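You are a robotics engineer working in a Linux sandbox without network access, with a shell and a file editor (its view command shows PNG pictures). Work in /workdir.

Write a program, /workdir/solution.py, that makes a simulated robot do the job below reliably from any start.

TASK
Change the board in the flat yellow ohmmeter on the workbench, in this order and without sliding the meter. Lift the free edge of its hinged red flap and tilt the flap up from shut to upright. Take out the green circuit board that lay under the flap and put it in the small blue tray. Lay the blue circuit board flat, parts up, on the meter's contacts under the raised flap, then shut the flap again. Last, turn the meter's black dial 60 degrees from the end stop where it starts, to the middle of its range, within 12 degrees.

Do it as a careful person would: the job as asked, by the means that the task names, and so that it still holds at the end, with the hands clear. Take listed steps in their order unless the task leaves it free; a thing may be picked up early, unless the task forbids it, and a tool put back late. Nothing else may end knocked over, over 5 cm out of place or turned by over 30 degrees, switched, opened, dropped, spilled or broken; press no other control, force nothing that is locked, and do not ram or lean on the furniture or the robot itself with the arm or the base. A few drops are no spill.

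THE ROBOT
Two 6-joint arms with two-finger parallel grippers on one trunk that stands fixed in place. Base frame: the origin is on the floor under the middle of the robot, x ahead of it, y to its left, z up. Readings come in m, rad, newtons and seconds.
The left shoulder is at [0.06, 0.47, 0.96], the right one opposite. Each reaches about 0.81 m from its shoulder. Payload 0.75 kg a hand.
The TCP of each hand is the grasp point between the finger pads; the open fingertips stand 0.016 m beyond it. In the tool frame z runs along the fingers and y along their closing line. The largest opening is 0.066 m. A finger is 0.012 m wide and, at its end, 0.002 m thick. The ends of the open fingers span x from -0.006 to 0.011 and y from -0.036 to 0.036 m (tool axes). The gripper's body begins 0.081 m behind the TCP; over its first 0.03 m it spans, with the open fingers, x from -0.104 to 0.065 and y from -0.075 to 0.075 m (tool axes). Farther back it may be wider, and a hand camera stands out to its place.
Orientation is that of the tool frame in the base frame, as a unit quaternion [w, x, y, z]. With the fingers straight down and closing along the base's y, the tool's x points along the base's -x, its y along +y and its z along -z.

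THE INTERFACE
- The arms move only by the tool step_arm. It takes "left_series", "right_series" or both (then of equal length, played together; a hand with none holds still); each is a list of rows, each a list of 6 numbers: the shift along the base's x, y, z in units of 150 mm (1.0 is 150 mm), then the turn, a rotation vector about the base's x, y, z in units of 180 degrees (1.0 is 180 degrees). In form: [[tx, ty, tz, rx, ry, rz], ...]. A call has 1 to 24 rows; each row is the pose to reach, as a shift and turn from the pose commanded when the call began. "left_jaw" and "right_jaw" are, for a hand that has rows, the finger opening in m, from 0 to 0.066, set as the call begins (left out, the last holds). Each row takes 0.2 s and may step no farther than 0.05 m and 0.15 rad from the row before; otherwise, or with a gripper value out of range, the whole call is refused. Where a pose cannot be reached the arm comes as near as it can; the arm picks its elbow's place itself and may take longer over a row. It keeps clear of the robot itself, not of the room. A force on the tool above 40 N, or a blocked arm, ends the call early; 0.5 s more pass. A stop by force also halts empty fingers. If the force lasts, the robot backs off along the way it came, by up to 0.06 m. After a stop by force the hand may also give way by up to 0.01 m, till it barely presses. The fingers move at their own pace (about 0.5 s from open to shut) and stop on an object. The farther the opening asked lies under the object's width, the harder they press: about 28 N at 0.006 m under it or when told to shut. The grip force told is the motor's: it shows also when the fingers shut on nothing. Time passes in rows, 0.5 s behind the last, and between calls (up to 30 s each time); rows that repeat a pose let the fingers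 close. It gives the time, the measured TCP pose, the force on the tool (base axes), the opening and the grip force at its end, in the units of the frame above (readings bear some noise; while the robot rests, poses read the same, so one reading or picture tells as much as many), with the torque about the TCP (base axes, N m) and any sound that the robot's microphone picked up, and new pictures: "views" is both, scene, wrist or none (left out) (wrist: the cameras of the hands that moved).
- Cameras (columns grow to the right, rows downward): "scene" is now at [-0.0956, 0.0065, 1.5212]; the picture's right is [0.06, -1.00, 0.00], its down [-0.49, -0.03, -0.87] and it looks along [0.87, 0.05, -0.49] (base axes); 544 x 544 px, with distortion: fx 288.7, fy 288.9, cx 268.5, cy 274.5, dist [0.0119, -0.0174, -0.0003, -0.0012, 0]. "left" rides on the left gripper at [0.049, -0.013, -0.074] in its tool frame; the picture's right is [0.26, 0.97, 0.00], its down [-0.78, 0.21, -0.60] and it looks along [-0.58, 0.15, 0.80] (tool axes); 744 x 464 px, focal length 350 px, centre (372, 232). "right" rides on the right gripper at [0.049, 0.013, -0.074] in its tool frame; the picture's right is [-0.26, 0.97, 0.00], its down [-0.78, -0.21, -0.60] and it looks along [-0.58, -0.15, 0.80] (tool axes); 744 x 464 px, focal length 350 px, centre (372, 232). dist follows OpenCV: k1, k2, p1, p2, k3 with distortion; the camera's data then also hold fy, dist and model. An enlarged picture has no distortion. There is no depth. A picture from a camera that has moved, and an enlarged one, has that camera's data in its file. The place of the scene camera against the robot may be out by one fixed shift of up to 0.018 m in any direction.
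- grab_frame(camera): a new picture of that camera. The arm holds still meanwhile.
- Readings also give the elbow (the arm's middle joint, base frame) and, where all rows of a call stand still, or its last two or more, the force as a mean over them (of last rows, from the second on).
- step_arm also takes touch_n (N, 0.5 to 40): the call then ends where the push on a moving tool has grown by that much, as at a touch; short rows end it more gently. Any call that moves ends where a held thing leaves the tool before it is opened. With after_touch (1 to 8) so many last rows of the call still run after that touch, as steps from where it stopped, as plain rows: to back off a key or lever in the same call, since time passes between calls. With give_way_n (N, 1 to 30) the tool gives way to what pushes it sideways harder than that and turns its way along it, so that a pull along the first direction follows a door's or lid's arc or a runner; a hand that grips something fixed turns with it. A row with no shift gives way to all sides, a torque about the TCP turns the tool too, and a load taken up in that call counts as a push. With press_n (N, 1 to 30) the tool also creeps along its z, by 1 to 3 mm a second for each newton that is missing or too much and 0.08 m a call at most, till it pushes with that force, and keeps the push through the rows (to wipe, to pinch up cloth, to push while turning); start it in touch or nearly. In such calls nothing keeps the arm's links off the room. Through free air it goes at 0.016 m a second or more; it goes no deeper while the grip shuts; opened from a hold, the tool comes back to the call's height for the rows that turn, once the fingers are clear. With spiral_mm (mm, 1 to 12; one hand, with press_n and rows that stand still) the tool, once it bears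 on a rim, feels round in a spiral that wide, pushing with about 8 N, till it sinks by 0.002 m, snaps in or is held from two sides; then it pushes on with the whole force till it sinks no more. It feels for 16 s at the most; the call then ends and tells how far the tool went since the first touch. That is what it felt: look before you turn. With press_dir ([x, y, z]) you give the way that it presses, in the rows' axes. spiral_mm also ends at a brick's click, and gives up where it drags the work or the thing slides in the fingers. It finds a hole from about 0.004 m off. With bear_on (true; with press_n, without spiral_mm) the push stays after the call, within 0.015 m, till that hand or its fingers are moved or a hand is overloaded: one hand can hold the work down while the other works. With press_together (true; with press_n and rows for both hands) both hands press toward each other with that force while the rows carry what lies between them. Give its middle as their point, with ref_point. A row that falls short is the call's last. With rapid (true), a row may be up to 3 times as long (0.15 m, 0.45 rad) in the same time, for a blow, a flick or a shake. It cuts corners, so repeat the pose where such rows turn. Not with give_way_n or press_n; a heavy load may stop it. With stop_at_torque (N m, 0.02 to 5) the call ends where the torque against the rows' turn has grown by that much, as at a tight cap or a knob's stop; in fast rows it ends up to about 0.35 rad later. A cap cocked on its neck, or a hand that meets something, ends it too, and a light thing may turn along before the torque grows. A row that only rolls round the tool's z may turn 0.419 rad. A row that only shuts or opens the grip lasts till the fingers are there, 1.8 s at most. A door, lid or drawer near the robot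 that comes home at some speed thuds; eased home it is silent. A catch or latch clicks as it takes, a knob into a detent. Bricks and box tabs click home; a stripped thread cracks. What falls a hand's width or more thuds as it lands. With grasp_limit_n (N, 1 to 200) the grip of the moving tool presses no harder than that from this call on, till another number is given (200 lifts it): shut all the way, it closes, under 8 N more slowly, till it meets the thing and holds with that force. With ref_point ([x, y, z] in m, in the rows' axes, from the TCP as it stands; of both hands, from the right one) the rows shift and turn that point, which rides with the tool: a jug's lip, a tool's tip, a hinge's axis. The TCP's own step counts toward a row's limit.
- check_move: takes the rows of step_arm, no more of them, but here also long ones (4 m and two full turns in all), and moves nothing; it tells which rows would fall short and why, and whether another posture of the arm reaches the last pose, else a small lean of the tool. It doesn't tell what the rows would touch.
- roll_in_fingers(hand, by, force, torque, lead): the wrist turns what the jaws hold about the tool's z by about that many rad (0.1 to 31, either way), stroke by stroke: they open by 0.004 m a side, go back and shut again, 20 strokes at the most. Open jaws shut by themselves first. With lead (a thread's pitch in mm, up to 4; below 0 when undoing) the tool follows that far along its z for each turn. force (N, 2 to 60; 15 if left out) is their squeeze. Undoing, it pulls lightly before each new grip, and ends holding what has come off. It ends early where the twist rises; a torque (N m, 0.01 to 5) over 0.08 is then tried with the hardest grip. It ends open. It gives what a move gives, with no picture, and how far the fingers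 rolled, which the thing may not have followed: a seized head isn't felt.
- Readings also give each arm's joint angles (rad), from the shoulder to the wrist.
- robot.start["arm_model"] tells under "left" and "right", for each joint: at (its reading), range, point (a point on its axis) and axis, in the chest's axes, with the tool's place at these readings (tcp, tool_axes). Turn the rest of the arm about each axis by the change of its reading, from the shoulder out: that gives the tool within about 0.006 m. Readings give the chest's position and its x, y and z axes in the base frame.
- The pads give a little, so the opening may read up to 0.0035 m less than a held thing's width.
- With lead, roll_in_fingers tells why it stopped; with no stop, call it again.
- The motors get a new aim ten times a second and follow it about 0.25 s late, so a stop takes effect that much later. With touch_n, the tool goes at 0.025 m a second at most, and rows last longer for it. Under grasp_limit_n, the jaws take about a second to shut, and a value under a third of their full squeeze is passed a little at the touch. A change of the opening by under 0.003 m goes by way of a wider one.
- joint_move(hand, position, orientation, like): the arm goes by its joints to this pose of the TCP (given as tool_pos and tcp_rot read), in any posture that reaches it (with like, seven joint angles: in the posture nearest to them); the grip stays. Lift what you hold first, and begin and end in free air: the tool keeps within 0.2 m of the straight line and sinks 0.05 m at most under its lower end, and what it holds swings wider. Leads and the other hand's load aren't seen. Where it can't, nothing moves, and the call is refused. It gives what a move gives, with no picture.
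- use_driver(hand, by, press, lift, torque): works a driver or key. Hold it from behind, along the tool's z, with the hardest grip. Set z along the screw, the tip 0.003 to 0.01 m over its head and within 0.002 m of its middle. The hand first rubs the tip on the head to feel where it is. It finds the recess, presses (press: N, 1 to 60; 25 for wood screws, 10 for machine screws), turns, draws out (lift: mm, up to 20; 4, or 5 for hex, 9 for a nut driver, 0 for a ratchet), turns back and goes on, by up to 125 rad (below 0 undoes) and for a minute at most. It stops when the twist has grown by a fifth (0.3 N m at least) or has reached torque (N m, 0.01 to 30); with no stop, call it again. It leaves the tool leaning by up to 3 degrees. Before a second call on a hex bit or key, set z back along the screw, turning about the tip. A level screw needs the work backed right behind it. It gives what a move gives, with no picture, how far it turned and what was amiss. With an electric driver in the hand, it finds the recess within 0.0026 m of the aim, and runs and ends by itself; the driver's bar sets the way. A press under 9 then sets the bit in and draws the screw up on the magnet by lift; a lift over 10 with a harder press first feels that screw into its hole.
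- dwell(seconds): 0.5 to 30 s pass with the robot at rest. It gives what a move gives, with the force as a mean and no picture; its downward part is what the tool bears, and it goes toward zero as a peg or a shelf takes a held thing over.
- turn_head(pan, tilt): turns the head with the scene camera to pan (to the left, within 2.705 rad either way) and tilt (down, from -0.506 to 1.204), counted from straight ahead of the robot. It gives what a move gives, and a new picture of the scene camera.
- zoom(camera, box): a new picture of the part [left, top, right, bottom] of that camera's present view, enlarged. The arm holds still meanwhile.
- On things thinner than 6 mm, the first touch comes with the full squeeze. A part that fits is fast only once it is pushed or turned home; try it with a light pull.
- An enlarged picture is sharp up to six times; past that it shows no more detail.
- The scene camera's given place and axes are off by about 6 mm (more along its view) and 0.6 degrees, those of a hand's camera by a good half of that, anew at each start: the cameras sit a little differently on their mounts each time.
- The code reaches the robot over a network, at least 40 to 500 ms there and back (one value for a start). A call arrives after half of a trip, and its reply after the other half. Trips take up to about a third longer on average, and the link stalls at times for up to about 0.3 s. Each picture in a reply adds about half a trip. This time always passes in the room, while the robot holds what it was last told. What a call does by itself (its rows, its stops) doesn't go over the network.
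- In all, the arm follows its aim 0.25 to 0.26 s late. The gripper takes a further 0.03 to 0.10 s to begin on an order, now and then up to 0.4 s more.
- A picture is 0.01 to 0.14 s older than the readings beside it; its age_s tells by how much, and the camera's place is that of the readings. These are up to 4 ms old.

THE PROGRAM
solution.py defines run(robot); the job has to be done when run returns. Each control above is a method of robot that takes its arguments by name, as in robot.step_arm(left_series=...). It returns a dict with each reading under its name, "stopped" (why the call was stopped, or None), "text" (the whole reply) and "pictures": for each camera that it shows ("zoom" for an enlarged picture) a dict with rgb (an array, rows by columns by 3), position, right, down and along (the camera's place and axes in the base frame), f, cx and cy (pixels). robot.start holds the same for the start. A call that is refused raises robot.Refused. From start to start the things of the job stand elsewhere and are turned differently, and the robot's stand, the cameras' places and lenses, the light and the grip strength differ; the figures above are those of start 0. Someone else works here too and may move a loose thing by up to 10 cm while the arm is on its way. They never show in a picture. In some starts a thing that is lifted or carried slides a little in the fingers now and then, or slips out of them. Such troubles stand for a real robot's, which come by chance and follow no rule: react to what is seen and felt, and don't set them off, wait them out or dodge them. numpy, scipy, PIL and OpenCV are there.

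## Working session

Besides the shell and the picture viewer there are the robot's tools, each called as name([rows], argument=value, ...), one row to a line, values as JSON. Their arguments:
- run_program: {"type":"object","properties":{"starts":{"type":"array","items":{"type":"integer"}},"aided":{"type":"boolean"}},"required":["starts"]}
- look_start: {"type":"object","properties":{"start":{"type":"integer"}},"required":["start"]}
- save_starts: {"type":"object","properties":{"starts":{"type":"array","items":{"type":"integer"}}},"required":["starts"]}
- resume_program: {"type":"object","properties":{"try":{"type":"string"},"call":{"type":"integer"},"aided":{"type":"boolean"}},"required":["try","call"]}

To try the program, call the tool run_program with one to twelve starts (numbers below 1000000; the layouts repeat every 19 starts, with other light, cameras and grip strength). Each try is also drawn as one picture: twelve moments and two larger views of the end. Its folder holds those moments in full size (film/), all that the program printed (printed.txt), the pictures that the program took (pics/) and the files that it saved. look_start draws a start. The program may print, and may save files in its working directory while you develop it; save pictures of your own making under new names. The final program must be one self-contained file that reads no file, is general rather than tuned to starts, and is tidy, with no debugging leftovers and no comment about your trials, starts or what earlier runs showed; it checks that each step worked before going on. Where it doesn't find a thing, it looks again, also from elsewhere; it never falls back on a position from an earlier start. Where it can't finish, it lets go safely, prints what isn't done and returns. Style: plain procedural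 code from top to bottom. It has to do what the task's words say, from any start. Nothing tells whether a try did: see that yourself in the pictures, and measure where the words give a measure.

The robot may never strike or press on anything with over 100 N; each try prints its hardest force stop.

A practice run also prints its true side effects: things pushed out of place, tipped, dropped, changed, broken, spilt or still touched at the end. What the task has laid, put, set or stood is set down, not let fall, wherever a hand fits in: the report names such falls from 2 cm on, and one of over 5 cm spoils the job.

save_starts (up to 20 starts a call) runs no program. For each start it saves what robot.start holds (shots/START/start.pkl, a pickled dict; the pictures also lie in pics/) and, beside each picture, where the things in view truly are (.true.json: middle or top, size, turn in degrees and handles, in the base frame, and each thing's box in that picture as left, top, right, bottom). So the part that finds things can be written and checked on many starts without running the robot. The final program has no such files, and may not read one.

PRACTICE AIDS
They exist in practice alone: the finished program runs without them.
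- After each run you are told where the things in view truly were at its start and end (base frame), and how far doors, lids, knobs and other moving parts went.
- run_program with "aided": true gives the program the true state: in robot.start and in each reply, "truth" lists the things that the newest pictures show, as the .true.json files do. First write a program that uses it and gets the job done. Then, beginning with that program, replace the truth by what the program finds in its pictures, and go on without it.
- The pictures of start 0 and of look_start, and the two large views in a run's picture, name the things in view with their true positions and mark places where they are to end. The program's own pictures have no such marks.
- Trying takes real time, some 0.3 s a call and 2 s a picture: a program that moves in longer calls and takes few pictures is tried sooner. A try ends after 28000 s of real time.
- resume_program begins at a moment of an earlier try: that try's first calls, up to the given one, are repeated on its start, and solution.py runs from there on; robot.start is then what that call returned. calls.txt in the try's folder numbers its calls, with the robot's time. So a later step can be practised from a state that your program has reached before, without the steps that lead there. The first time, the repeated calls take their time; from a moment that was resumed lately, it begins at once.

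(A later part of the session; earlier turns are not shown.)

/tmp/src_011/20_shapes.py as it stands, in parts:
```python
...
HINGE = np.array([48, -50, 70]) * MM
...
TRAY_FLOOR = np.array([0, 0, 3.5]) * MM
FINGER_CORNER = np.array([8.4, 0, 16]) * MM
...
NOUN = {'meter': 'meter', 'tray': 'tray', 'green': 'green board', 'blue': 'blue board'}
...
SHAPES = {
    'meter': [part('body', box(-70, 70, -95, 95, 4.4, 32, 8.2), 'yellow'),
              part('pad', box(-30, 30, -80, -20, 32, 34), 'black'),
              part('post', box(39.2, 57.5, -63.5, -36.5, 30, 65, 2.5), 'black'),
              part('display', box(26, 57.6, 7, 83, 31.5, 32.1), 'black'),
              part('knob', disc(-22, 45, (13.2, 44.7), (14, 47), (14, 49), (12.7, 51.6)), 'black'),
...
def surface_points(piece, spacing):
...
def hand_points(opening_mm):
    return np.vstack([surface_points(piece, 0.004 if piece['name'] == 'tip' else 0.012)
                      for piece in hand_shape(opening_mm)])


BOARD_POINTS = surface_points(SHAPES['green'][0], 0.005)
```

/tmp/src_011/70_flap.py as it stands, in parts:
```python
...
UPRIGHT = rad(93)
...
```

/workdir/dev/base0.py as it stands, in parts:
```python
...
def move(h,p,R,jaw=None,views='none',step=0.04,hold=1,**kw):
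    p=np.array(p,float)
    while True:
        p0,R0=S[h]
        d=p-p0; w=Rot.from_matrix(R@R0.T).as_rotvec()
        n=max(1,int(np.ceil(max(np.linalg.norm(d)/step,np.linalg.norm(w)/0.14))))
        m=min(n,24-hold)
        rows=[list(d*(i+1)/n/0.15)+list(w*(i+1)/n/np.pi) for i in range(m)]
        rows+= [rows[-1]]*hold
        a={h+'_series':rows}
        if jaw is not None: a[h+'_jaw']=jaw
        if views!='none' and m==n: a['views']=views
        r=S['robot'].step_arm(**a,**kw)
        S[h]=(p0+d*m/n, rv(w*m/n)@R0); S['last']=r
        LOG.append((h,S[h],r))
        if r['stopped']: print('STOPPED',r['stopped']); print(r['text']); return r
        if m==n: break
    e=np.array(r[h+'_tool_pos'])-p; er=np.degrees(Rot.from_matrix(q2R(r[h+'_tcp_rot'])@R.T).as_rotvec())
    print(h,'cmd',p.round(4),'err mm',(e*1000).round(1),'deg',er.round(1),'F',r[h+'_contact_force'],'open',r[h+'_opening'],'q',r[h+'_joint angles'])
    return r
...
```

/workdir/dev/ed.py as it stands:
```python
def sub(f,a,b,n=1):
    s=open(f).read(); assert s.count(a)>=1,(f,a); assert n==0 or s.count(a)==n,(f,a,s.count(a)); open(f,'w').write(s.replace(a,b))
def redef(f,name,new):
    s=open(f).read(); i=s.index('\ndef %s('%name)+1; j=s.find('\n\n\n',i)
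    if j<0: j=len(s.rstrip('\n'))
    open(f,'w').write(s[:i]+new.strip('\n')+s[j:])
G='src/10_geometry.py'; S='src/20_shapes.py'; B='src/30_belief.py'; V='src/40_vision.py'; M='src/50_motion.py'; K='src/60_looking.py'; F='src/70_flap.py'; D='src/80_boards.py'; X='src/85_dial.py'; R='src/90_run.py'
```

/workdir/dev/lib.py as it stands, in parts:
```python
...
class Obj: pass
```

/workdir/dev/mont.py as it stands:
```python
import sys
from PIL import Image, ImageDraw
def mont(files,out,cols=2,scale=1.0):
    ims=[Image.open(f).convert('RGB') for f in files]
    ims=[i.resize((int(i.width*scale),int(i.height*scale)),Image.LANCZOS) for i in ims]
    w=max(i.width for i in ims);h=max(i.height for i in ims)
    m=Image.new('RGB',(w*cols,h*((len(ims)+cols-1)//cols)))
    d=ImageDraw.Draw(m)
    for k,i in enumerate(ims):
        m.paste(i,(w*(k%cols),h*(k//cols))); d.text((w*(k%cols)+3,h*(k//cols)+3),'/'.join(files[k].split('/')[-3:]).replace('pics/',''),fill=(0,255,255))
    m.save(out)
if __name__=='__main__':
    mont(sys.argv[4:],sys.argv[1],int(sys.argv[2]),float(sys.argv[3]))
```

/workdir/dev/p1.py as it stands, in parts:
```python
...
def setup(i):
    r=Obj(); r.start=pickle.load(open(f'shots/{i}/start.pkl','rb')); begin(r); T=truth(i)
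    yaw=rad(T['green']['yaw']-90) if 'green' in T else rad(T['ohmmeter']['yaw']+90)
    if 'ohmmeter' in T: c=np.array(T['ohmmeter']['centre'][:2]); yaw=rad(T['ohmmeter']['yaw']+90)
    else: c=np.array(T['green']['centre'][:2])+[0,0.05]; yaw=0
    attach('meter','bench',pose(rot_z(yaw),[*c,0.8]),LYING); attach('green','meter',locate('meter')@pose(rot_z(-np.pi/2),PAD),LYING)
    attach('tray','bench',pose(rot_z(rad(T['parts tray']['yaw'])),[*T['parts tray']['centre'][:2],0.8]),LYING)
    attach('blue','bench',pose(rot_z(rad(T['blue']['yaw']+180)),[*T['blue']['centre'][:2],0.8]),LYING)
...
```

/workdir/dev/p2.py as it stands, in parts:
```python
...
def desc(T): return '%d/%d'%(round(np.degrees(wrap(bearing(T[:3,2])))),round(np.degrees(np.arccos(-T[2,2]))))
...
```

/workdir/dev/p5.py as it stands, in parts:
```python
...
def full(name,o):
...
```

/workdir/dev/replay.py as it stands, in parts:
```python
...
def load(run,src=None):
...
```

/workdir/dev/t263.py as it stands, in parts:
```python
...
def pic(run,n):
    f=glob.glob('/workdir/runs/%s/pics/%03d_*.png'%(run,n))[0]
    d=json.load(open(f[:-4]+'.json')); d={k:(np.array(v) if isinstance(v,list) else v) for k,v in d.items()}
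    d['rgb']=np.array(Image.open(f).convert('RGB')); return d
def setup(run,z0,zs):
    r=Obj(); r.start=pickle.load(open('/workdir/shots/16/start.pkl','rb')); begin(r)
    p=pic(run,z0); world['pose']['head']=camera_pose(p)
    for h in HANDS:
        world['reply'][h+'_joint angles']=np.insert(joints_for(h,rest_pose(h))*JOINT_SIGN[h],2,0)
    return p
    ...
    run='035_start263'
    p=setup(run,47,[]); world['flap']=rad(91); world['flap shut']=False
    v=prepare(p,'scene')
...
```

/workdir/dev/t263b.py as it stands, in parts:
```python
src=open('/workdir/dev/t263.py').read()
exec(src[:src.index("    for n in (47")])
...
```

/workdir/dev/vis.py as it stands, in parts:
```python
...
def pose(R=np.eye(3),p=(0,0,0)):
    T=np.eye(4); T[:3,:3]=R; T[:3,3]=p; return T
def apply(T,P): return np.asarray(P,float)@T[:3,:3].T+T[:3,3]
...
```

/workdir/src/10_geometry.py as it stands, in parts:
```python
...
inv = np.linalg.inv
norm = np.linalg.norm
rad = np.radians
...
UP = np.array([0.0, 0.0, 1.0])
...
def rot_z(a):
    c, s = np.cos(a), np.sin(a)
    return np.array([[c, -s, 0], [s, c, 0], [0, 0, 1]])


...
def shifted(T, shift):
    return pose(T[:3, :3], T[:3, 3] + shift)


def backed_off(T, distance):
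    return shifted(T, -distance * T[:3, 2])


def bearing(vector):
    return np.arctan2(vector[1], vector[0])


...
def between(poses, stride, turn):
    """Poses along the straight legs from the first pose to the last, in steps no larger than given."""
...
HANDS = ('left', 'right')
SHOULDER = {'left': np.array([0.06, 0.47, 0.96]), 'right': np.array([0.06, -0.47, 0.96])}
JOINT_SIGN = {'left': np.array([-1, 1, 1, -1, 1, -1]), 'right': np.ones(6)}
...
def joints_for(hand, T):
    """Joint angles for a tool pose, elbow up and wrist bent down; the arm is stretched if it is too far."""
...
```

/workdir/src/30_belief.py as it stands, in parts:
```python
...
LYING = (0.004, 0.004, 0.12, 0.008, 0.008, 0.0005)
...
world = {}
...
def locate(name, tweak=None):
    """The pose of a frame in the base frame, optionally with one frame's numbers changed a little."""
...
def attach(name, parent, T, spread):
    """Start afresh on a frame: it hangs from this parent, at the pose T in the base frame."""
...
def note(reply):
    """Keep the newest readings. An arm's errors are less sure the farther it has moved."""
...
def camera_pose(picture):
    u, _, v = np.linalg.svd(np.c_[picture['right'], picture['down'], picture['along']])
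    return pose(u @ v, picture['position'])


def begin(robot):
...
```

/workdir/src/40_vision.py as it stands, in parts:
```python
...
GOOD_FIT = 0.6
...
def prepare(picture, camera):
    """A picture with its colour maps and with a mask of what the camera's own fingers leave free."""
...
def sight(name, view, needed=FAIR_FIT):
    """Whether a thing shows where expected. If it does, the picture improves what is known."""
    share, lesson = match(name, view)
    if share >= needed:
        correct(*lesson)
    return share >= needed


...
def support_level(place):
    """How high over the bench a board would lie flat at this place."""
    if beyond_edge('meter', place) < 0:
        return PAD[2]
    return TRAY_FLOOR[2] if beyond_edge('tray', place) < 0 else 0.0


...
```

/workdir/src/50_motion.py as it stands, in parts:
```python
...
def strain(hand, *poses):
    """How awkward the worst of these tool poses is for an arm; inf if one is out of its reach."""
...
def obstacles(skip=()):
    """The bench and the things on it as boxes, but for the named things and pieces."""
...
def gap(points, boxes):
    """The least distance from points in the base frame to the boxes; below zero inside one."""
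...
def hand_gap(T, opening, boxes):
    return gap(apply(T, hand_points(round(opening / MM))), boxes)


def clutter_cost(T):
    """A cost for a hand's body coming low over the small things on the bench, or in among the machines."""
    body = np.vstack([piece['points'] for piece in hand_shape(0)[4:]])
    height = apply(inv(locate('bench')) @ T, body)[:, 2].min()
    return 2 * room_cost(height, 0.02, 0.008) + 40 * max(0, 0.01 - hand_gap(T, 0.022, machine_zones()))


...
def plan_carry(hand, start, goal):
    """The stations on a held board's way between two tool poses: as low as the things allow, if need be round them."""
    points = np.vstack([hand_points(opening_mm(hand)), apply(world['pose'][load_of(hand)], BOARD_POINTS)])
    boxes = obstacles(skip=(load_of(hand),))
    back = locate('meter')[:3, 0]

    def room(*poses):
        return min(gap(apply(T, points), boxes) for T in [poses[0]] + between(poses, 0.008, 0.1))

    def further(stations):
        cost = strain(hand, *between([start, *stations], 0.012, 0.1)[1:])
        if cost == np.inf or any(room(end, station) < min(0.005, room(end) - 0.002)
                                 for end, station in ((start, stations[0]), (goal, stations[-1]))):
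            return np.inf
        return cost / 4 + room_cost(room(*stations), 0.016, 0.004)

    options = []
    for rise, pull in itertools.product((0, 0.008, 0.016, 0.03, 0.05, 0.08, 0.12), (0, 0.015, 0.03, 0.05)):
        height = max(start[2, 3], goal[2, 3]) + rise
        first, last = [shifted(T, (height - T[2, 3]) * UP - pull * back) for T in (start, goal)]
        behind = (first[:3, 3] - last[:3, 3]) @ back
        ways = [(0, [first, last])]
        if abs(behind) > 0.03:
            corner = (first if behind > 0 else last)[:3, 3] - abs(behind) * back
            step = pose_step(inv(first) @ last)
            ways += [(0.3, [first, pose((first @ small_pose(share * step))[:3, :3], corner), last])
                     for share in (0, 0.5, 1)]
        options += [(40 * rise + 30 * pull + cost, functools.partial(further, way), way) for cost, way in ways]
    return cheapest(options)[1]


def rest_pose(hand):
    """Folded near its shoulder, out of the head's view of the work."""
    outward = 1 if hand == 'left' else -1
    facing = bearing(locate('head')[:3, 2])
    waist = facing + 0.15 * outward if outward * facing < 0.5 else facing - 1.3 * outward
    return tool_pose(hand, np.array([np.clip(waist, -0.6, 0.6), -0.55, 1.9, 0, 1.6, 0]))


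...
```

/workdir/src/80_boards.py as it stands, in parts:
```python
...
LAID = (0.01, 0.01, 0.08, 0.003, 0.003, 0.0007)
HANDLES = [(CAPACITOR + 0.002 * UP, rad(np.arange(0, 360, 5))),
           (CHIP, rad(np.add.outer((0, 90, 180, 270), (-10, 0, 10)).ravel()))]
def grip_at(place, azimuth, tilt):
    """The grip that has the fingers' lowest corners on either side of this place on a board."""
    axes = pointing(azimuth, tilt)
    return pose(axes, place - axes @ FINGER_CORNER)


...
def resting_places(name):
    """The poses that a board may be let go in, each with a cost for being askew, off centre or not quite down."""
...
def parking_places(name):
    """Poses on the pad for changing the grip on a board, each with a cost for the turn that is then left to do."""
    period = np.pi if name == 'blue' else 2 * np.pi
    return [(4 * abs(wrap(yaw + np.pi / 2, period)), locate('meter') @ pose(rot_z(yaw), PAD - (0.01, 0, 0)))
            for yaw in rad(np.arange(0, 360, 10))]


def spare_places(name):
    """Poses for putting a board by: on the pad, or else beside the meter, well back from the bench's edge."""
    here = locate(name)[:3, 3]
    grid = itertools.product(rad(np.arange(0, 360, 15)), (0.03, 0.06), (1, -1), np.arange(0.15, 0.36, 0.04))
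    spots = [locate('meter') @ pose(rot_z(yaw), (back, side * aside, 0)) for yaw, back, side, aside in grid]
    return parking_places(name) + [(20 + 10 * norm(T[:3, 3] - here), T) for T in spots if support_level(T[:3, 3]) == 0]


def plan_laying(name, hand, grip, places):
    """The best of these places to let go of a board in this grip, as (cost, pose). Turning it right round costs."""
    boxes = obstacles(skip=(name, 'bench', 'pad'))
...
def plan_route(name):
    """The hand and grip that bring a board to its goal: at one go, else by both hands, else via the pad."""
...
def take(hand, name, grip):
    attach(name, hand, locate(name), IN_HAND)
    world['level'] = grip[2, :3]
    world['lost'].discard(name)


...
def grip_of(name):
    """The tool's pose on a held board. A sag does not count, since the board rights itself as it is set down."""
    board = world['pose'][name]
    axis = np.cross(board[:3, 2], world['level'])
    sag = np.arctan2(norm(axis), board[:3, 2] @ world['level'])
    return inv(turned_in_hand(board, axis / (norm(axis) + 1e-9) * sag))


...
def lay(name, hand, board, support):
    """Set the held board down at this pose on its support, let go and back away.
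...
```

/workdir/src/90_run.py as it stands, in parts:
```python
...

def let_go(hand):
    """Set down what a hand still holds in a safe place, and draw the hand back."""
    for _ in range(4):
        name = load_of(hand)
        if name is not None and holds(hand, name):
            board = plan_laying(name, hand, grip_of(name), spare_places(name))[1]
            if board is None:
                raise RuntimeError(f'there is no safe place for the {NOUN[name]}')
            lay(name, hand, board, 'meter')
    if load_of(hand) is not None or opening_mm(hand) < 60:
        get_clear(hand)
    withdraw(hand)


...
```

```bash
cd /workdir; cat > dev/t324.py <<'EOF'
src=open('/workdir/dev/t263.py').read()
exec(src[:src.index("if __name__")])
run='../cases/324'
def put(hand,n,opening):
    p=pic(run,n); T=camera_pose(p)@inv(MOUNT[hand])
    q=joints_for(hand,T); r=dict(world['reply']); r[hand+'_joint angles']=np.insert(q*JOINT_SIGN[hand],2,0); r[hand+'_opening']=opening
    note(r); return p
r=Obj(); r.start=pickle.load(open('/workdir/shots/1/start.pkl','rb')); begin(r)
MOUNT={h:world['pose'][h+' camera'].copy() for h in HANDS}
world['flap']=rad(93); world['flap shut']=False
attach('meter','bench',pose(rot_z(rad(45)),(0.372,0.559,0.8)),LYING)
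attach('tray','bench',pose(rot_z(rad(48)),(0.183,0.733,0.8)),LYING)
attach('blue','bench',pose(rot_z(rad(-72)),(0.556,0.572,0.8)),LYING)
def hv(n,o):
    p=put('left',n,o)
    if o>0.06: sight('left',prepare(p,'left'),GOOD_FIT)
    return prepare(p,'left')
v=hv(74,0.066)
for yaw in (-72,108):
    attach('blue','bench',pose(rot_z(rad(yaw)),(0.556,0.572,0.8)),LYING)
    if sight('blue',v,0.6): print('yaw',yaw); break
v=hv(76,.022); sight('blue',v); board=locate('blue')
put('left',84,.0065)
T=locate('left'); g=inv(board)@shifted(T,-0.011*UP); print('corner',apply(g,FINGER_CORNER)*1000)
az=bearing(g[:3,2]); tilt=np.arccos(-g[2,2]); grip=grip_at(HANDLES[0][0],az,tilt); print(np.degrees([az,tilt]),'q',joints_for('left',T))
attach('blue','bench',T@inv(grip),LYING); take('left','blue',grip)
c,b=plan_laying('blue','left',grip,resting_places('blue')); goal=shifted(b@grip,0.02*UP)
Mi=inv(locate('meter'))
for X in (T,goal): print(apply(Mi,X[:3,3])*1000,'az',np.degrees(bearing((Mi@X)[:3,2])),'q',np.round(joints_for('left',X),2).tolist())
print(plan_carry('left',T,goal) is not None)
points=np.vstack([hand_points(6),apply(world['pose']['blue'],BOARD_POINTS)]); boxes=obstacles(skip=('blue',))
back=locate('meter')[:3,0]
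for rise,pull in itertools.product((0,0.03,0.08,0.12,0.16),(0,0.05)):
    h=max(T[2,3],goal[2,3])+rise; first,last=[shifted(X,(h-X[2,3])*UP-pull*back) for X in (T,goal)]
    P=between([T,first,last,goal],0.012,0.1)
    print(rise,pull,'strain',strain('left',*P),'room',[int(1000*gap(apply(X,points),boxes)) for X in P])
EOF
python3 dev/t324.py | grep -v sight; python3 dev/mont.py /tmp/a.png 2 0.8 cases/324/pics/{068_left,071_zoom,074_left,084_left}.png
```

```text
  left   left camera   share 0.87 surprise 1.3 [-3.7  2.1  3.9  2.   1.4  0.5]
  blue   left camera   share 0.80 surprise 1.5 [49.9 12.  12.5  0.6  1.7  4.9]
yaw -72
  blue   left camera   share 0.76 surprise 0.4 [ 0.9  2.7  0.1  0.4  0.  -0.1]
corner [-23.4 -11.5   6.9]
[163.6  36.5] q [-0.   0.6  1.5  0.7  1.1 -2. ]
[132.1 -95.3  35.8] az 46.43823045177525 q [-0.01, 0.65, 1.53, 0.73, 1.12, -2.02]
[ 11.9 -77.7  75.5] az 73.57926641905905 q [-0.14, 0.47, 1.7, 0.5, 1.41, -2.41]
False
0 0 strain 0.0 room [2, 1, 1, 2, 1, 9, 11, 1, -8, -8, -8, -7, -8, 1, 14, 14]
0 0.05 strain 0.0 room [-2, 4, 1, 8, 7, 0, -8, -8, -7, -8, -7, 0, 12, 19, 19, 19, 19, 19, 19, 19, 19, 14]
0.03 0 strain 0.0 room [1, 1, 0, 0, 4, 13, 15, 16, 15, 5, -2, -2, -2, -2, -2, 8, 20, 16, 14, 14]
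0.03 0.05 strain 0.0 room [0, 0, 5, 8, 14, 10, 10, 5, -2, -2, -2, -2, -2, 5, 18, 31, 42, 49, 49, 43, 37, 31, 24, 14]
0.08 0 strain 0.0 room [1, 1, 0, 0, 5, 14, 21, 30, 38, 42, 36, 25, 14, 3, -2, -2, -2, -2, -2, 8, 17, 15, 15, 18, 20, 18, 14, 14]
0.08 0.05 strain 0.0 room [0, -2, 2, 5, 11, 16, 17, 15, 11, 6, 3, -2, -2, -2, -2, -2, 7, 16, 28, 41, 53, 66, 59, 52, 46, 43, 37, 28, 20, 14]
0.12 0 strain 0.0 room [1, 1, 0, 0, 3, 13, 18, 27, 36, 40, 40, 35, 33, 33, 22, 11, 1, 0, 0, 0, 0, 0, 1, 13, 25, 24, 24, 19, 15, 15, 17, 21, 19, 14, 14]
0.12 0.05 strain 0.0 room [0, -1, 0, 4, 8, 16, 19, 19, 18, 15, 11, 7, 0, 0, 0, 0, 0, 0, 0, 11, 24, 37, 50, 63, 75, 70, 62, 54, 47, 42, 37, 35, 33, 25, 18, 14]
0.16 0 strain 0.0 room [1, 1, 0, 0, 4, 14, 20, 29, 38, 41, 38, 34, 33, 34, 38, 44, 53, 47, 43, 41, 40, 40, 40, 40, 40, 40, 43, 48, 39, 31, 26, 25, 24, 23, 17, 15, 15, 18, 20, 18, 14, 14]
0.16 0.05 strain 0.0 room [0, 0, -2, 0, 4, 14, 18, 21, 24, 22, 19, 15, 4, 0, 7, 18, 29, 40, 40, 40, 40, 40, 40, 42, 47, 55, 64, 75, 86, 78, 70, 65, 60, 56, 48, 41, 37, 32, 31, 31, 24, 17, 14]
```

```bash
cd /workdir; cat dev/p5.py dev/p1.py dev/p2.py dev/p6.py; sed -n 60,116p src/20_shapes.py; grep -n "def support_level" -A12 src/40_vision.py; grep -n "def beyond_edge" -A6 src/40_vision.py
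```

```text
# whole-route check incl. carries and travels, kinematic only
NOMAIN=1; exec(open('/workdir/dev/p2.py').read())
def put(hand,T,op):
    q=joints_for(hand,T); world['reply']=dict(world['reply']); world['reply'][hand+'_joint angles']=np.insert(q*JOINT_SIGN[hand],2,0); world['reply'][hand+'_opening']=op
def follow(hand,path,opening=None,free=True):
    q=path[-1]; put(hand,tool_pose(hand,q),world['reply'][hand+'_opening'] if opening is None else opening)
def pc(hand,goal,o):
    t=time.time(); st=plan_carry(hand,locate(hand),goal)
    if st is None: o.append('CARRY NONE'); 
    else:
        P=np.vstack([hand_points(opening_mm(hand)),apply(world['pose'][load_of(hand)],BOARD_POINTS)]); b=obstacles(skip=(load_of(hand),))
        o.append('c%d h%.0f g%.0f %.0fs'%(len(st),max(T[2,3] for T in st)*1000-800,1000*min(gap(apply(T,P),b) for T in between(st,0.008,0.1)),time.time()-t))
    put(hand,goal,world['reply'][hand+'_opening'])
def full(name,o):
  for leg in range(3):
    t=time.time(); p=plan_route(name); c=apply(p[1],FINGER_CORNER)[0]*1000 if p else 0
    if p is None: o.append(name+' NONE %.0fs'%(time.time()-t)); return False
    h,g=p; T=locate(name)@g; o.append('| %s %s c%.1f r%.0f %.0fs'%(h[0],desc(T),c,1000*norm(wrist_offset(h,T)),time.time()-t))
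    withdraw(other_hand(h)); travel(h,backed_off(T,0.05)); op=0.0064 if c>0 else 0.012; put(h,T,op); take(h,name,g); put(h,shifted(T,0.012*UP),op)
    sup=GOAL[name]; b=plan_laying(name,h,g,resting_places(name))[1]
    if b is None:
        m=plan_meeting(name,h,g,edge_grips(name,other_hand(h)))[1]
        if m is None: b=plan_laying(name,h,g,parking_places(name))[1]; sup='meter'; o.append('park')
        else:
            b,g2=m; pc(h,b@g,o); k=other_hand(h); travel(k,backed_off(b@g2,0.06)); put(k,b@g2,0.049); take(k,name,g2); put(h,backed_off(b@g,0.06),0.022); h,g=k,g2
            o.append('meet'); b=plan_laying(name,h,g,resting_places(name))[1]
    make_room(other_hand(h),b[:3,3])
    pc(h,shifted(b@g,(0.842-b[2,3] if sup=='tray' else 0.02)*UP),o)
    o.append('lay %s z%.0f r%.0f'%(desc(b@g),b[2,3]*1000-800,1000*norm(wrist_offset(h,b@g))))
    attach(name,sup,pose(b[:3,:3],[*b[:2,3],0.8035 if sup=='tray' else 0.834]),LAID); put(h,backed_off(b@g,0.05),loose_opening(g))
    if in_place(name): return True
def job(o):
    for h in HANDS: put(h,rest_pose(h),0.066)
    world['flap']=UPRIGHT
    try:
        for name in BOARDS: full(name,o)
    except RuntimeError as e: o.append('ERR %s'%e)
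if 'NOMAIN2' not in globals():
  for i in (map(int,sys.argv[1:]) if sys.argv[1:] else range(19)):
    setup(i); o=[str(i)]; job(o); print(*o,flush=True)
exec(open('/workdir/dev/lib.py').read())
sys.path.insert(0,'dev'); from layouts import truth
def setup(i):
    r=Obj(); r.start=pickle.load(open(f'shots/{i}/start.pkl','rb')); begin(r); T=truth(i)
    yaw=rad(T['green']['yaw']-90) if 'green' in T else rad(T['ohmmeter']['yaw']+90)
    if 'ohmmeter' in T: c=np.array(T['ohmmeter']['centre'][:2]); yaw=rad(T['ohmmeter']['yaw']+90)
    else: c=np.array(T['green']['centre'][:2])+[0,0.05]; yaw=0
    attach('meter','bench',pose(rot_z(yaw),[*c,0.8]),LYING); attach('green','meter',locate('meter')@pose(rot_z(-np.pi/2),PAD),LYING)
    attach('tray','bench',pose(rot_z(rad(T['parts tray']['yaw'])),[*T['parts tray']['centre'][:2],0.8]),LYING)
    attach('blue','bench',pose(rot_z(rad(T['blue']['yaw']+180)),[*T['blue']['centre'][:2],0.8]),LYING)
if __name__=='__main__':
  for i in range(19):
    setup(i); t=time.time(); h,f=plan_fork(); world['flap']=UPRIGHT
    b=obstacles(skip=('flap','tab'))
    hand,grip=cheapest(picks('green',locate('green')))
    print(i,h,np.degrees(f[:2]),f[2],'%.1f'%(hand_gap(fork_pose(rad(-6),*f),FORK_OPENING,b)*1000),[joints_for(h,fork_pose(a,*f)).round(1).tolist() for a in(0,UPRIGHT)],hand,round(np.degrees(bearing(grip[:3,2]))-90),round(np.degrees(np.arccos(-grip[2,2]))),'%.1fs'%(time.time()-t))
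__name__='x'; exec(open('/workdir/dev/p1.py').read())
def desc(T): return '%d/%d'%(round(np.degrees(wrap(bearing(T[:3,2])))),round(np.degrees(np.arccos(-T[2,2]))))
def route(name,o):
    for leg in range(3):
        t=time.time(); c,p=plan_route(name,locate(name))
        if p is None: o.append(name+' NONE %.0fs'%(time.time()-t)); return False
        h,g=p; o.append('| %s %s c%.1f'%(h,desc(locate(name)@g),c))
        b=plan_laying(name,h,g,resting_places(name))[1]
        if b is None:
            m=plan_meeting(name,h,g,edge_grips(name,other_hand(h)))[1]
            if m is None:
                b=plan_laying(name,h,g,parking_places(name))[1]; o.append('park %s %.0fs'%(desc(b@g),time.time()-t)); attach(name,'meter',b,LAID)
                if in_place(name): return True
                continue
            b,g2=m; o.append('meet %s %s gap %.0f'%(desc(b@g),desc(b@g2),1000*gap_between_hands(g2,WIDE_OPEN,g,0.022))); h=other_hand(h); g=g2
            b=plan_laying(name,h,g,resting_places(name))[1]
        o.append('lay %s z%.0f room %.0f zone %.0f %.0fs'%(desc(b@g),b[2,3]*1000-800,1000*hand_gap(b@g,loose_opening(g),obstacles(skip=(name,'bench','pad','body'))),1000*hand_gap(b@g,0.022,machine_zones()),time.time()-t))
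        attach(name,GOAL[name],b,LAID); return True
    return False
if 'NOMAIN' not in globals():
  for i in (map(int,sys.argv[1:]) if sys.argv[1:] else range(19)):
    setup(i); world['flap']=UPRIGHT; o=[str(i)]
    for name in BOARDS: route(name,o)
    print(*o,flush=True)
NOMAIN2=1; exec(open('/workdir/dev/p5.py').read())
def rect_gap(a,b):
    P=apply(locate(a),surface_points(SHAPES[a][0],0.01)); T=locate(b); s=SHAPES[b][0]['points']
    lo,hi=s.min(0),s.max(0); lo[2]=-1;hi[2]=1
    return gap(P,[(inv(T),lo,hi)])
for seed in map(int,sys.argv[1:]):
    rng=np.random.default_rng(seed); i=seed%19; setup(i); o=['%d(%d)'%(seed,i)]
    for name in('tray','blue'):
        T0=locate(name)
        while 1:
            a=rng.uniform(0,2*np.pi); d=rng.uniform(0.04,0.1); T=shifted(T0,d*np.array([np.cos(a),np.sin(a),0]))@pose(rot_z(rng.uniform(-.5,.5)))
            attach(name,'bench',T,LYING); uv=(inv(locate('meter'))@T)[:2,3]
            if -0.03<uv[0]<(0.085 if name=='tray' else 0.12) and rect_gap(name,'meter')>0.008 and (i==1 or T[0,3]<(0.69 if name=='tray' else 0.73)): break
        o.append('%s%s'%(name[0],np.round(uv*1000).astype(int)))
    job(o); print(*o,flush=True)
              part('foot', box(-56, -40, -9, 9, -10, -3))]
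SHAPES = {
    'meter': [part('body', box(-70, 70, -95, 95, 4.4, 32, 8.2), 'yellow'),
              part('pad', box(-30, 30, -80, -20, 32, 34), 'black'),
              part('post', box(39.2, 57.5, -63.5, -36.5, 30, 65, 2.5), 'black'),
              part('display', box(26, 57.6, 7, 83, 31.5, 32.1), 'black'),
              part('knob', disc(-22, 45, (13.2, 44.7), (14, 47), (14, 49), (12.7, 51.6)), 'black'),
              part('stem', disc(-22, 45, (6.3, 32), (6.3, 44.7)), 'black')],
    'tray': [part('tray', np.vstack([disc(x, y, (11.8, 0), (14, 24.3), (13, 25.2))
                                     for x in (-41.5, 41.5) for y in (-36, 36)]), 'dark')],
    'green': board_shape('green'),
    'blue': board_shape('blue'),
}
TRAY_WALLS = [part('wall', box(*sides, 0, 25))
              for sides in ((-55, -51, -50, 50), (51, 55, -50, 50), (-55, 55, -50, -46), (-55, 55, 46, 50))]
SCREEN = part('screen', box(28.5, 55, 9.5, 80.5, 32, 37))


def flap_pose(angle):
    return pose(rot_y(angle), HINGE)


@functools.lru_cache(maxsize=None)
def hand_shape(width_mm):
    """The pieces of a hand in its tool frame."""
    sections = [(16, -1.6, 8.4, 0, 1.65), (-30, -17.7, 17.8, 4.4, 21.4),
                (-60, -30, 30, 4.4, 36), (-81, -30, 30, 4.4, 36)]
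    pieces = []
    for side in (-1, 1):
        rings = [np.array([[x, side * (width_mm / 2 + y), z] for x in (x0, x1) for y in (y0, y1)]) * MM
                 for z, x0, x1, y0, y1 in sections]
        pieces += [part('tip', np.vstack(rings[:2]), 'black'), part('finger', np.vstack(rings[1:]))]
    return pieces + [part('rail', box(-32, 32, -75, 75, -111, -81)), part('lens', box(30, 65, -32, 32, -111, -70)),
                     part('block', box(-106, -30, -23, 23, -135, -94)),
                     part('wrist', box(-35, 35, -35, 35, -230, -111))]


def surface_points(piece, spacing):
    points = []
    for a, b, c in piece['faces']:
        count = int(max(norm(b - a), norm(c - a), norm(c - b)) / spacing) + 1
        i, j = np.nonzero(np.add.outer(range(count + 1), range(count + 1)) <= count)
        points.append(a + (np.outer(i, b - a) + np.outer(j, c - a)) / count)
    points = np.vstack(points)
    return np.vstack([piece['points'], points[np.unique(np.round(points / spacing), axis=0, return_index=True)[1]]])


@functools.lru_cache(maxsize=None)
def hand_points(width_mm):
    return np.vstack([surface_points(piece, 0.004 if piece['name'] == 'tip' else 0.012)
                      for piece in hand_shape(width_mm)])


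FOREARM_SHAPE = part('forearm', box(-35, 35, -35, 35, -300, 30))
BOARD_POINTS = surface_points(SHAPES['green'][0], 0.005)


306:def support_level(place):
307-    """How high over the bench a board would lie flat at this place."""
308-    if beyond_edge('meter', place) < 0:
309-        return PAD[2]
310-    return TRAY_FLOOR[2] if beyond_edge('tray', place) < 0 else 0.0
311-
312-
313-def by_an_edge(place):
314-    """Whether a board with its middle at this place would have to rest on an edge."""
315-    return 0 < beyond_edge('meter', place) < 0.015 or abs(beyond_edge('tray', place)) < 0.015
316-
317-
318-def key_point(name):
298:def beyond_edge(name, place):
299-    """How far a place lies outside the edge of the meter or the tray, seen from above; below zero inside it."""
300-    if not known(name):
301-        return np.inf
302-    outside = np.abs(apply(inv(locate(name)), place)[:2]) - HALF_SIZE[name]
303-    return norm(np.maximum(outside, 0)) + min(outside.max(), 0)
304-
```

View /tmp/a.png

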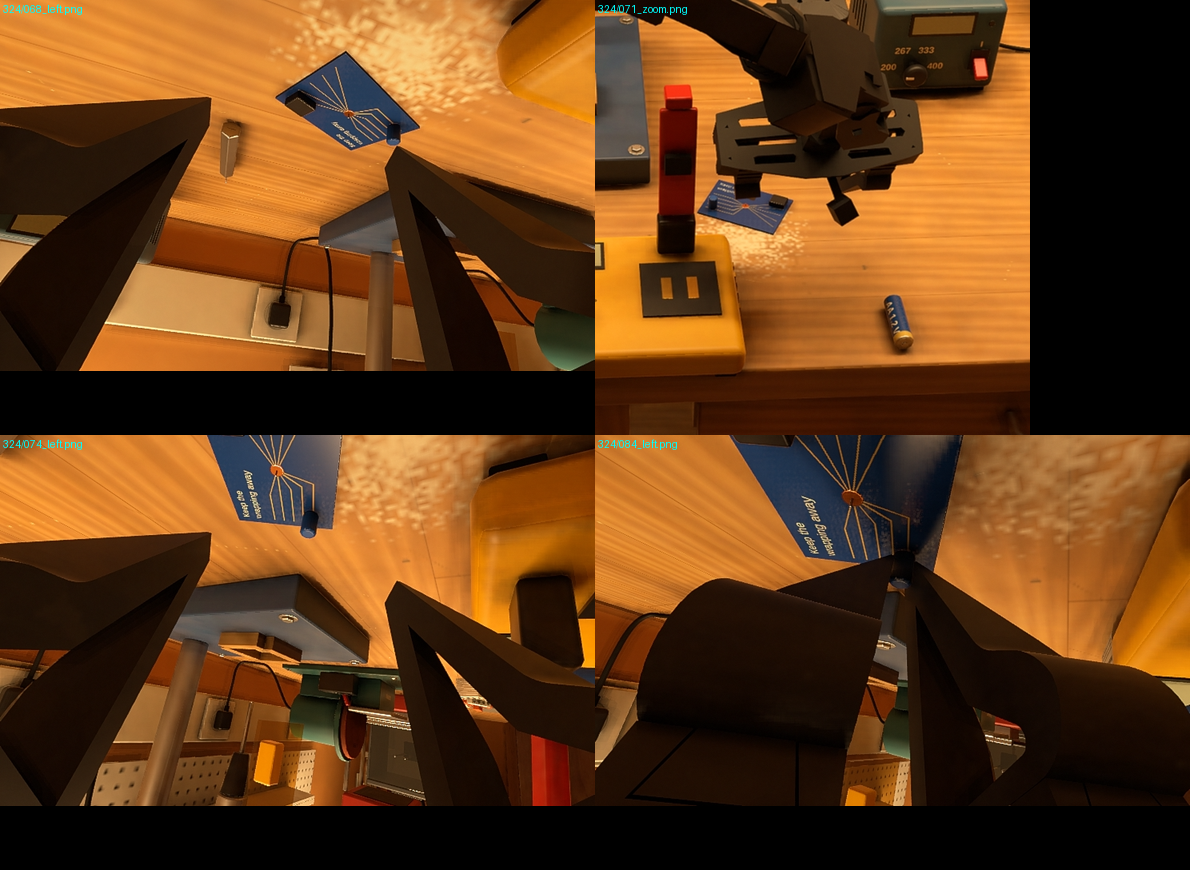

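```bash
cd /workdir; sed -i 's/for yaw in (-72,108):/for yaw in (108,):/' dev/t324.py; echo BEFORE; python3 dev/t324.py | grep -v "share" | cut -c1-200 | head -8
cat > /tmp/e.py <<'EOF'
exec(open('dev/ed.py').read())
sub(M,"""    back = locate('meter')[:3, 0]

    def room(*poses):""","""    back, side = locate('meter')[:3, :2].T
    off_flap = side * np.sign((start[:3, 3] - apply(locate('meter'), HINGE)) @ side)

    def room(*poses):""")
sub(M,"""    for rise, pull in itertools.product((0, 0.008, 0.016, 0.03, 0.05, 0.08, 0.12), (0, 0.015, 0.03, 0.05)):
        height = max(start[2, 3], goal[2, 3]) + rise
        first, last = [shifted(T, (height - T[2, 3]) * UP - pull * back) for T in (start, goal)]
""","""    for rise, pull, swerve in itertools.product(
            (0, 0.008, 0.016, 0.03, 0.05, 0.08, 0.12, 0.16), (0, 0.015, 0.03, 0.05), (0, 0.035, 0.07)):
        height = max(start[2, 3], goal[2, 3]) + rise
        first, last = [shifted(T, (height - T[2, 3]) * UP - pull * back) for T in (start, goal)]
        first = shifted(first, swerve * off_flap)
""")
sub(M,"options += [(40 * rise + 30 * pull + cost, functools.partial(further, way), way) for cost, way in ways]",
"""options += [(40 * rise + 30 * (pull + swerve) + cost, functools.partial(further, way), way)
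                    for cost, way in ways]""")
redef(D,'spare_places','''
def spare_places(name):
    """Poses for putting a board by, in groups: on the pad, beside the meter, and right under where it is now."""
    here = locate(name)
    grid = itertools.product(rad(np.arange(0, 360, 15)), (0.03, 0.06), (1, -1), np.arange(0.15, 0.36, 0.04))
    spots = [locate('meter') @ pose(rot_z(yaw), (back, side * aside, 0)) for yaw, back, side, aside in grid]
    beside = [(10 * norm((T - here)[:3, 3]), T) for T in spots if support_level(T[:3, 3]) == 0]
    floor = locate('meter')[2, 3] + support_level(here[:3, 3])
    return parking_places(name), beside, [(0, pose(rot_z(bearing(here[:3, 0])), np.r_[here[:2, 3], floor]))]
''')
sub(R,'''def let_go(hand):''','''def put_by(hand, name):
    for places in spare_places(name):
        board = plan_laying(name, hand, grip_of(name), places)[1]
        if board is not None and plan_carry(hand, locate(hand), shifted(board @ grip_of(name), 0.02 * UP)):
            return lay(name, hand, board, 'meter')
    raise RuntimeError(f'there is no safe place for the {NOUN[name]}')


def let_go(hand):''')
sub(R,'''            board = plan_laying(name, hand, grip_of(name), spare_places(name))[1]
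            if board is None:
                raise RuntimeError(f'there is no safe place for the {NOUN[name]}')
            lay(name, hand, board, 'meter')
''','''            put_by(hand, name)
''')
EOF
python3 /tmp/e.py; echo AFTER; python3 dev/t324.py | grep -v "share" | cut -c1-200 | head -6
cat > dev/p8.py <<'EOF'
# blue board moved by up to 10 cm in any direction
NOMAIN2=1; exec(open('/workdir/dev/p5.py').read())
def rect_gap(a,b):
    P=apply(locate(a),surface_points(SHAPES[a][0],0.01)); T=locate(b); s=SHAPES[b][0]['points']
    lo,hi=s.min(0),s.max(0); lo[2]=-1;hi[2]=1
    return gap(P,[(inv(T),lo,hi)])
def scene(seed):
    rng=np.random.default_rng(seed); i=seed%19 if seed<1000 else 1; setup(i)
    attach('green','tray',locate('tray')@pose(position=TRAY_FLOOR),LAID)
    T0=locate('blue')
    while 1:
        a=rng.uniform(0,2*np.pi); d=rng.uniform(0.04,0.1); T=shifted(T0,d*np.array([np.cos(a),np.sin(a),0]))@pose(rot_z(rng.uniform(-.3,.3)))
        attach('blue','bench',T,LYING); uv=(inv(locate('meter'))@T)[:2,3]
        if -0.04<uv[0]<0.16 and rect_gap('blue','meter')>0.005: break
    for h in HANDS: put(h,rest_pose(h),0.066)
    world['flap']=UPRIGHT
    return ['%d(%d)'%(seed,i),'b%s'%np.round(uv*1000).astype(int),'R%.0f'%(1000*min(norm(T[:3,3]-SHOULDER[h]) for h in HANDS))]
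if 'NOMAIN3' not in globals():
  for seed in map(int,sys.argv[1:]):
    o=scene(seed)
    try: o.insert(1,'OK' if full('blue',o) and 'CARRY NONE' not in o else 'BAD')
    except RuntimeError as e: o.append('BAD ERR %s'%e)
    print(*o,flush=True)
EOF
export OMP_NUM_THREADS=1 OPENBLAS_NUM_THREADS=1
(timeout 520 python3 dev/p8.py $(seq 1000 1040) $(seq 0 2 150) > /tmp/f1.txt 2>&1 &  timeout 520 python3 dev/p8.py $(seq 1 2 190) > /tmp/f2.txt 2>&1; wait); cat /tmp/f1.txt /tmp/f2.txt | grep -c OK; cat /tmp/f1.txt /tmp/f2.txt | grep -v OK | cut -c1-220
```

```text
BEFORE
yaw 108
corner [23.4 11.6  7.1]
[-16.1  36.5] q [-0.   0.7  1.5  0.7  1.1 -2. ]
[131.9 -95.2  36. ] az 46.526559289740376 q [-0.01, 0.65, 1.53, 0.73, 1.11, -2.01]
[-13.5 -27.7  75.5] az 73.90341304279175 q [-0.12, 0.33, 1.94, 0.52, 1.31, -2.44]
False
0 0 strain 0.0 room [2, 1, 1, 3, 0, 3, 7, -1, 0, -2, -8, -8, -7, -8, -7, -6, 3, 6, 6]
0 0.05 strain 0.0 room [-1, 4, 7, 14, 12, 13, 12, 6, 1, 0, -2, -3, -5, 0, 10, 19, 19, 20, 20, 19, 19, 19, 18, 9, 6]
AFTER
yaw 108
corner [23.4 11.6  7.1]
[-16.1  36.5] q [-0.   0.7  1.5  0.7  1.1 -2. ]
[131.9 -95.2  36. ] az 46.526559289740376 q [-0.01, 0.65, 1.53, 0.73, 1.11, -2.01]
[-13.5 -27.7  75.5] az 73.90341304279175 q [-0.12, 0.33, 1.94, 0.52, 1.31, -2.44]
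True
203
1006(1) BAD b[ 135 -101] R518 | l -49/33 c25.0 r448 0s CARRY NONE lay -15/33 z34 r241
1007(1) BAD b[  93 -129] R500 | l -92/33 c25.0 r496 0s CARRY NONE lay -60/33 z34 r315
1024(1) b[ 135 -123] R529 | l -46/33 c25.0 r448 0s BAD ERR the left hand finds no clear way
1027(1) BAD b[ 122 -129] R522 | l -58/29 c25.0 r466 0s CARRY NONE lay -15/29 z34 r253
1035(1) b[ 139 -116] R528 | l -47/33 c25.0 r444 0s BAD ERR the left hand finds no clear way
1037(1) b[ 136 -120] R528 | l -48/33 c25.0 r448 0s BAD ERR the left hand finds no clear way
4(4) BAD b[ 158 -185] R782 blue NONE 0s
116(2) BAD b[131 -71] R798 blue NONE 0s
39(1) b[ 149 -107] R532 | l -37/33 c25.0 r432 0s BAD ERR the left hand finds no clear way
```

```bash
cd /workdir; cat > /tmp/d.py <<'EOF'
NOMAIN3=1; exec(open('/workdir/dev/p8.py').read())
for seed in map(int,sys.argv[1:]):
    print(*scene(seed)); p=plan_route('blue')
    if p is None: continue
    h,g=p; T=locate('blue')@g; B=obstacles(skip=('blue','bench','pad'))
    print(' approach',[int(1000*hand_gap(backed_off(T,d),o,B)) for d,o in ((0,.022),(.015,.022),(.03,.044),(.05,.066))],'lift',[int(1000*hand_gap(shifted(T,d*UP),.006,B)) for d in (0,.012,.03,.05)],'q',joints_for(h,T).round(2).tolist())
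    rest=resting_places('blue'); park=parking_places('blue')
    for az in range(0,360,15):
        for tilt in (25,33):
            g=grip_at(HANDLES[0][0],rad(az),rad(tilt)); T=locate('blue')@g
            if strain(h,T,backed_off(T,.05))<np.inf:
                r=[int(1000*hand_gap(backed_off(T,d),o,B)) for d,o in ((0,.022),(.05,.066))]
                if r[0]>0: print('   ',desc(T),r,'clutter %.1f lay %.1f park %.1f'%(clutter_cost(T),plan_laying('blue',h,g,rest)[0],plan_laying('blue',h,g,park)[0]))
EOF
python3 /tmp/d.py 1006 1007 1024
```

```text
1006(1) b[ 135 -101] R518
 approach [12, 12, 12, 18] lift [12, 11, 6, 1] q [0.51, 0.58, 1.67, -0.74, 0.91, 1.84]
    101/25 [1, 0] clutter 1.3 lay inf park 2.8
    101/33 [2, 6] clutter 1.3 lay inf park 2.1
    116/25 [8, 10] clutter 1.4 lay inf park 4.9
    116/33 [9, 22] clutter 1.5 lay inf park 2.8
    131/25 [13, 27] clutter 1.5 lay inf park 5.3
    131/33 [25, 35] clutter 1.5 lay inf park 3.7
    146/25 [31, 42] clutter 2.1 lay inf park 4.3
    146/33 [38, 43] clutter 2.2 lay 8.1 park 2.8
    161/25 [24, 39] clutter 2.6 lay 5.4 park 2.8
    176/25 [16, 36] clutter 3.0 lay 7.1 park 2.8
    -139/25 [15, 41] clutter 3.8 lay 4.3 park 2.5
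    -124/25 [11, 37] clutter 3.8 lay 4.5 park 2.2
    -109/25 [19, 36] clutter 3.8 lay 4.3 park 1.9
    -109/33 [27, 56] clutter 4.8 lay 4.3 park 1.4
    -94/25 [31, 40] clutter 3.3 lay 4.3 park 0.7
    -94/33 [32, 53] clutter 4.2 lay 0.0 park 0.0
    -79/25 [27, 36] clutter 2.7 lay 0.0 park 0.0
    -79/33 [39, 52] clutter 3.2 lay 0.0 park 0.0
    -64/25 [16, 17] clutter 2.4 lay 0.0 park 0.0
    -64/33 [21, 36] clutter 2.5 lay 0.0 park 0.0
    -49/25 [10, 3] clutter 1.8 lay 0.0 park 0.1
    -49/33 [12, 18] clutter 1.8 lay 0.1 park 0.2
    -34/25 [1, -4] clutter 1.5 lay 0.5 park 0.6
    -34/33 [1, 0] clutter 1.5 lay 1.9 park 1.2
1007(1) b[  93 -129] R500
 approach [5, 13, 15, 23] lift [5, 5, 4, 0] q [0.41, 0.71, 1.42, -0.53, 1.32, 2.23]
    103/25 [1, 17] clutter 0.1 lay inf park 2.8
    118/25 [3, 22] clutter 0.4 lay inf park 4.9
    118/33 [3, 23] clutter 0.4 lay inf park 2.8
    133/25 [3, 25] clutter 1.0 lay inf park 5.6
    133/33 [4, 30] clutter 0.9 lay inf park 3.7
    148/33 [8, 37] clutter 1.5 lay 8.3 park 2.8
    163/33 [11, 43] clutter 1.5 lay 6.6 park 2.8
    -137/25 [12, 29] clutter 2.0 lay 4.5 park 2.8
    -137/33 [14, 37] clutter 3.1 lay 4.5 park 2.8
    -122/25 [14, 30] clutter 2.1 lay 4.7 park 2.2
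    -122/33 [14, 36] clutter 3.2 lay 4.5 park 2.3
    -107/25 [9, 21] clutter 2.0 lay 4.5 park 1.9
    -107/33 [12, 32] clutter 3.0 lay 4.5 park 1.4
    -92/33 [5, 23] clutter 2.4 lay 0.0 park 0.0
1024(1) b[ 135 -123] R529
 approach [9, 8, 5, 4] lift [9, 8, 0, -4] q [0.46, 0.58, 1.67, -0.76, 0.86, 1.77]
    104/25 [12, 14] clutter 1.3 lay inf park 2.8
    104/33 [13, 26] clutter 1.2 lay inf park 2.1
    119/25 [17, 31] clutter 1.3 lay inf park 4.9
    119/33 [28, 33] clutter 1.5 lay inf park 2.8
    134/25 [34, 40] clutter 1.5 lay inf park 5.6
    134/33 [40, 41] clutter 1.5 lay inf park 3.7
    149/25 [32, 43] clutter 2.1 lay inf park 4.6
    164/25 [21, 40] clutter 2.6 lay 5.7 park 3.1
    -136/25 [17, 41] clutter 3.7 lay 4.6 park 2.9
    -121/25 [27, 41] clutter 3.8 lay 4.7 park 2.2
    -106/25 [39, 46] clutter 3.7 lay 4.6 park 1.9
    -106/33 [40, 58] clutter 4.7 lay 4.6 park 1.4
    -91/25 [36, 38] clutter 3.2 lay 4.6 park 0.7
    -91/33 [47, 57] clutter 4.0 lay 0.0 park 0.0
    -76/25 [22, 18] clutter 2.6 lay 0.0 park 0.0
    -76/33 [30, 38] clutter 3.0 lay 0.0 park 0.0
    -61/25 [14, 3] clutter 2.2 lay 0.0 park 0.0
    -61/33 [18, 18] clutter 2.4 lay 0.0 park 0.0
    -46/25 [9, -4] clutter 1.6 lay 0.0 park 0.1
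    -46/33 [9, 4] clutter 1.6 lay 0.1 park 0.2
    89/25 [5, 0] clutter 1.2 lay inf park 1.4
    89/33 [6, 8] clutter 1.2 lay inf park 0.7
```

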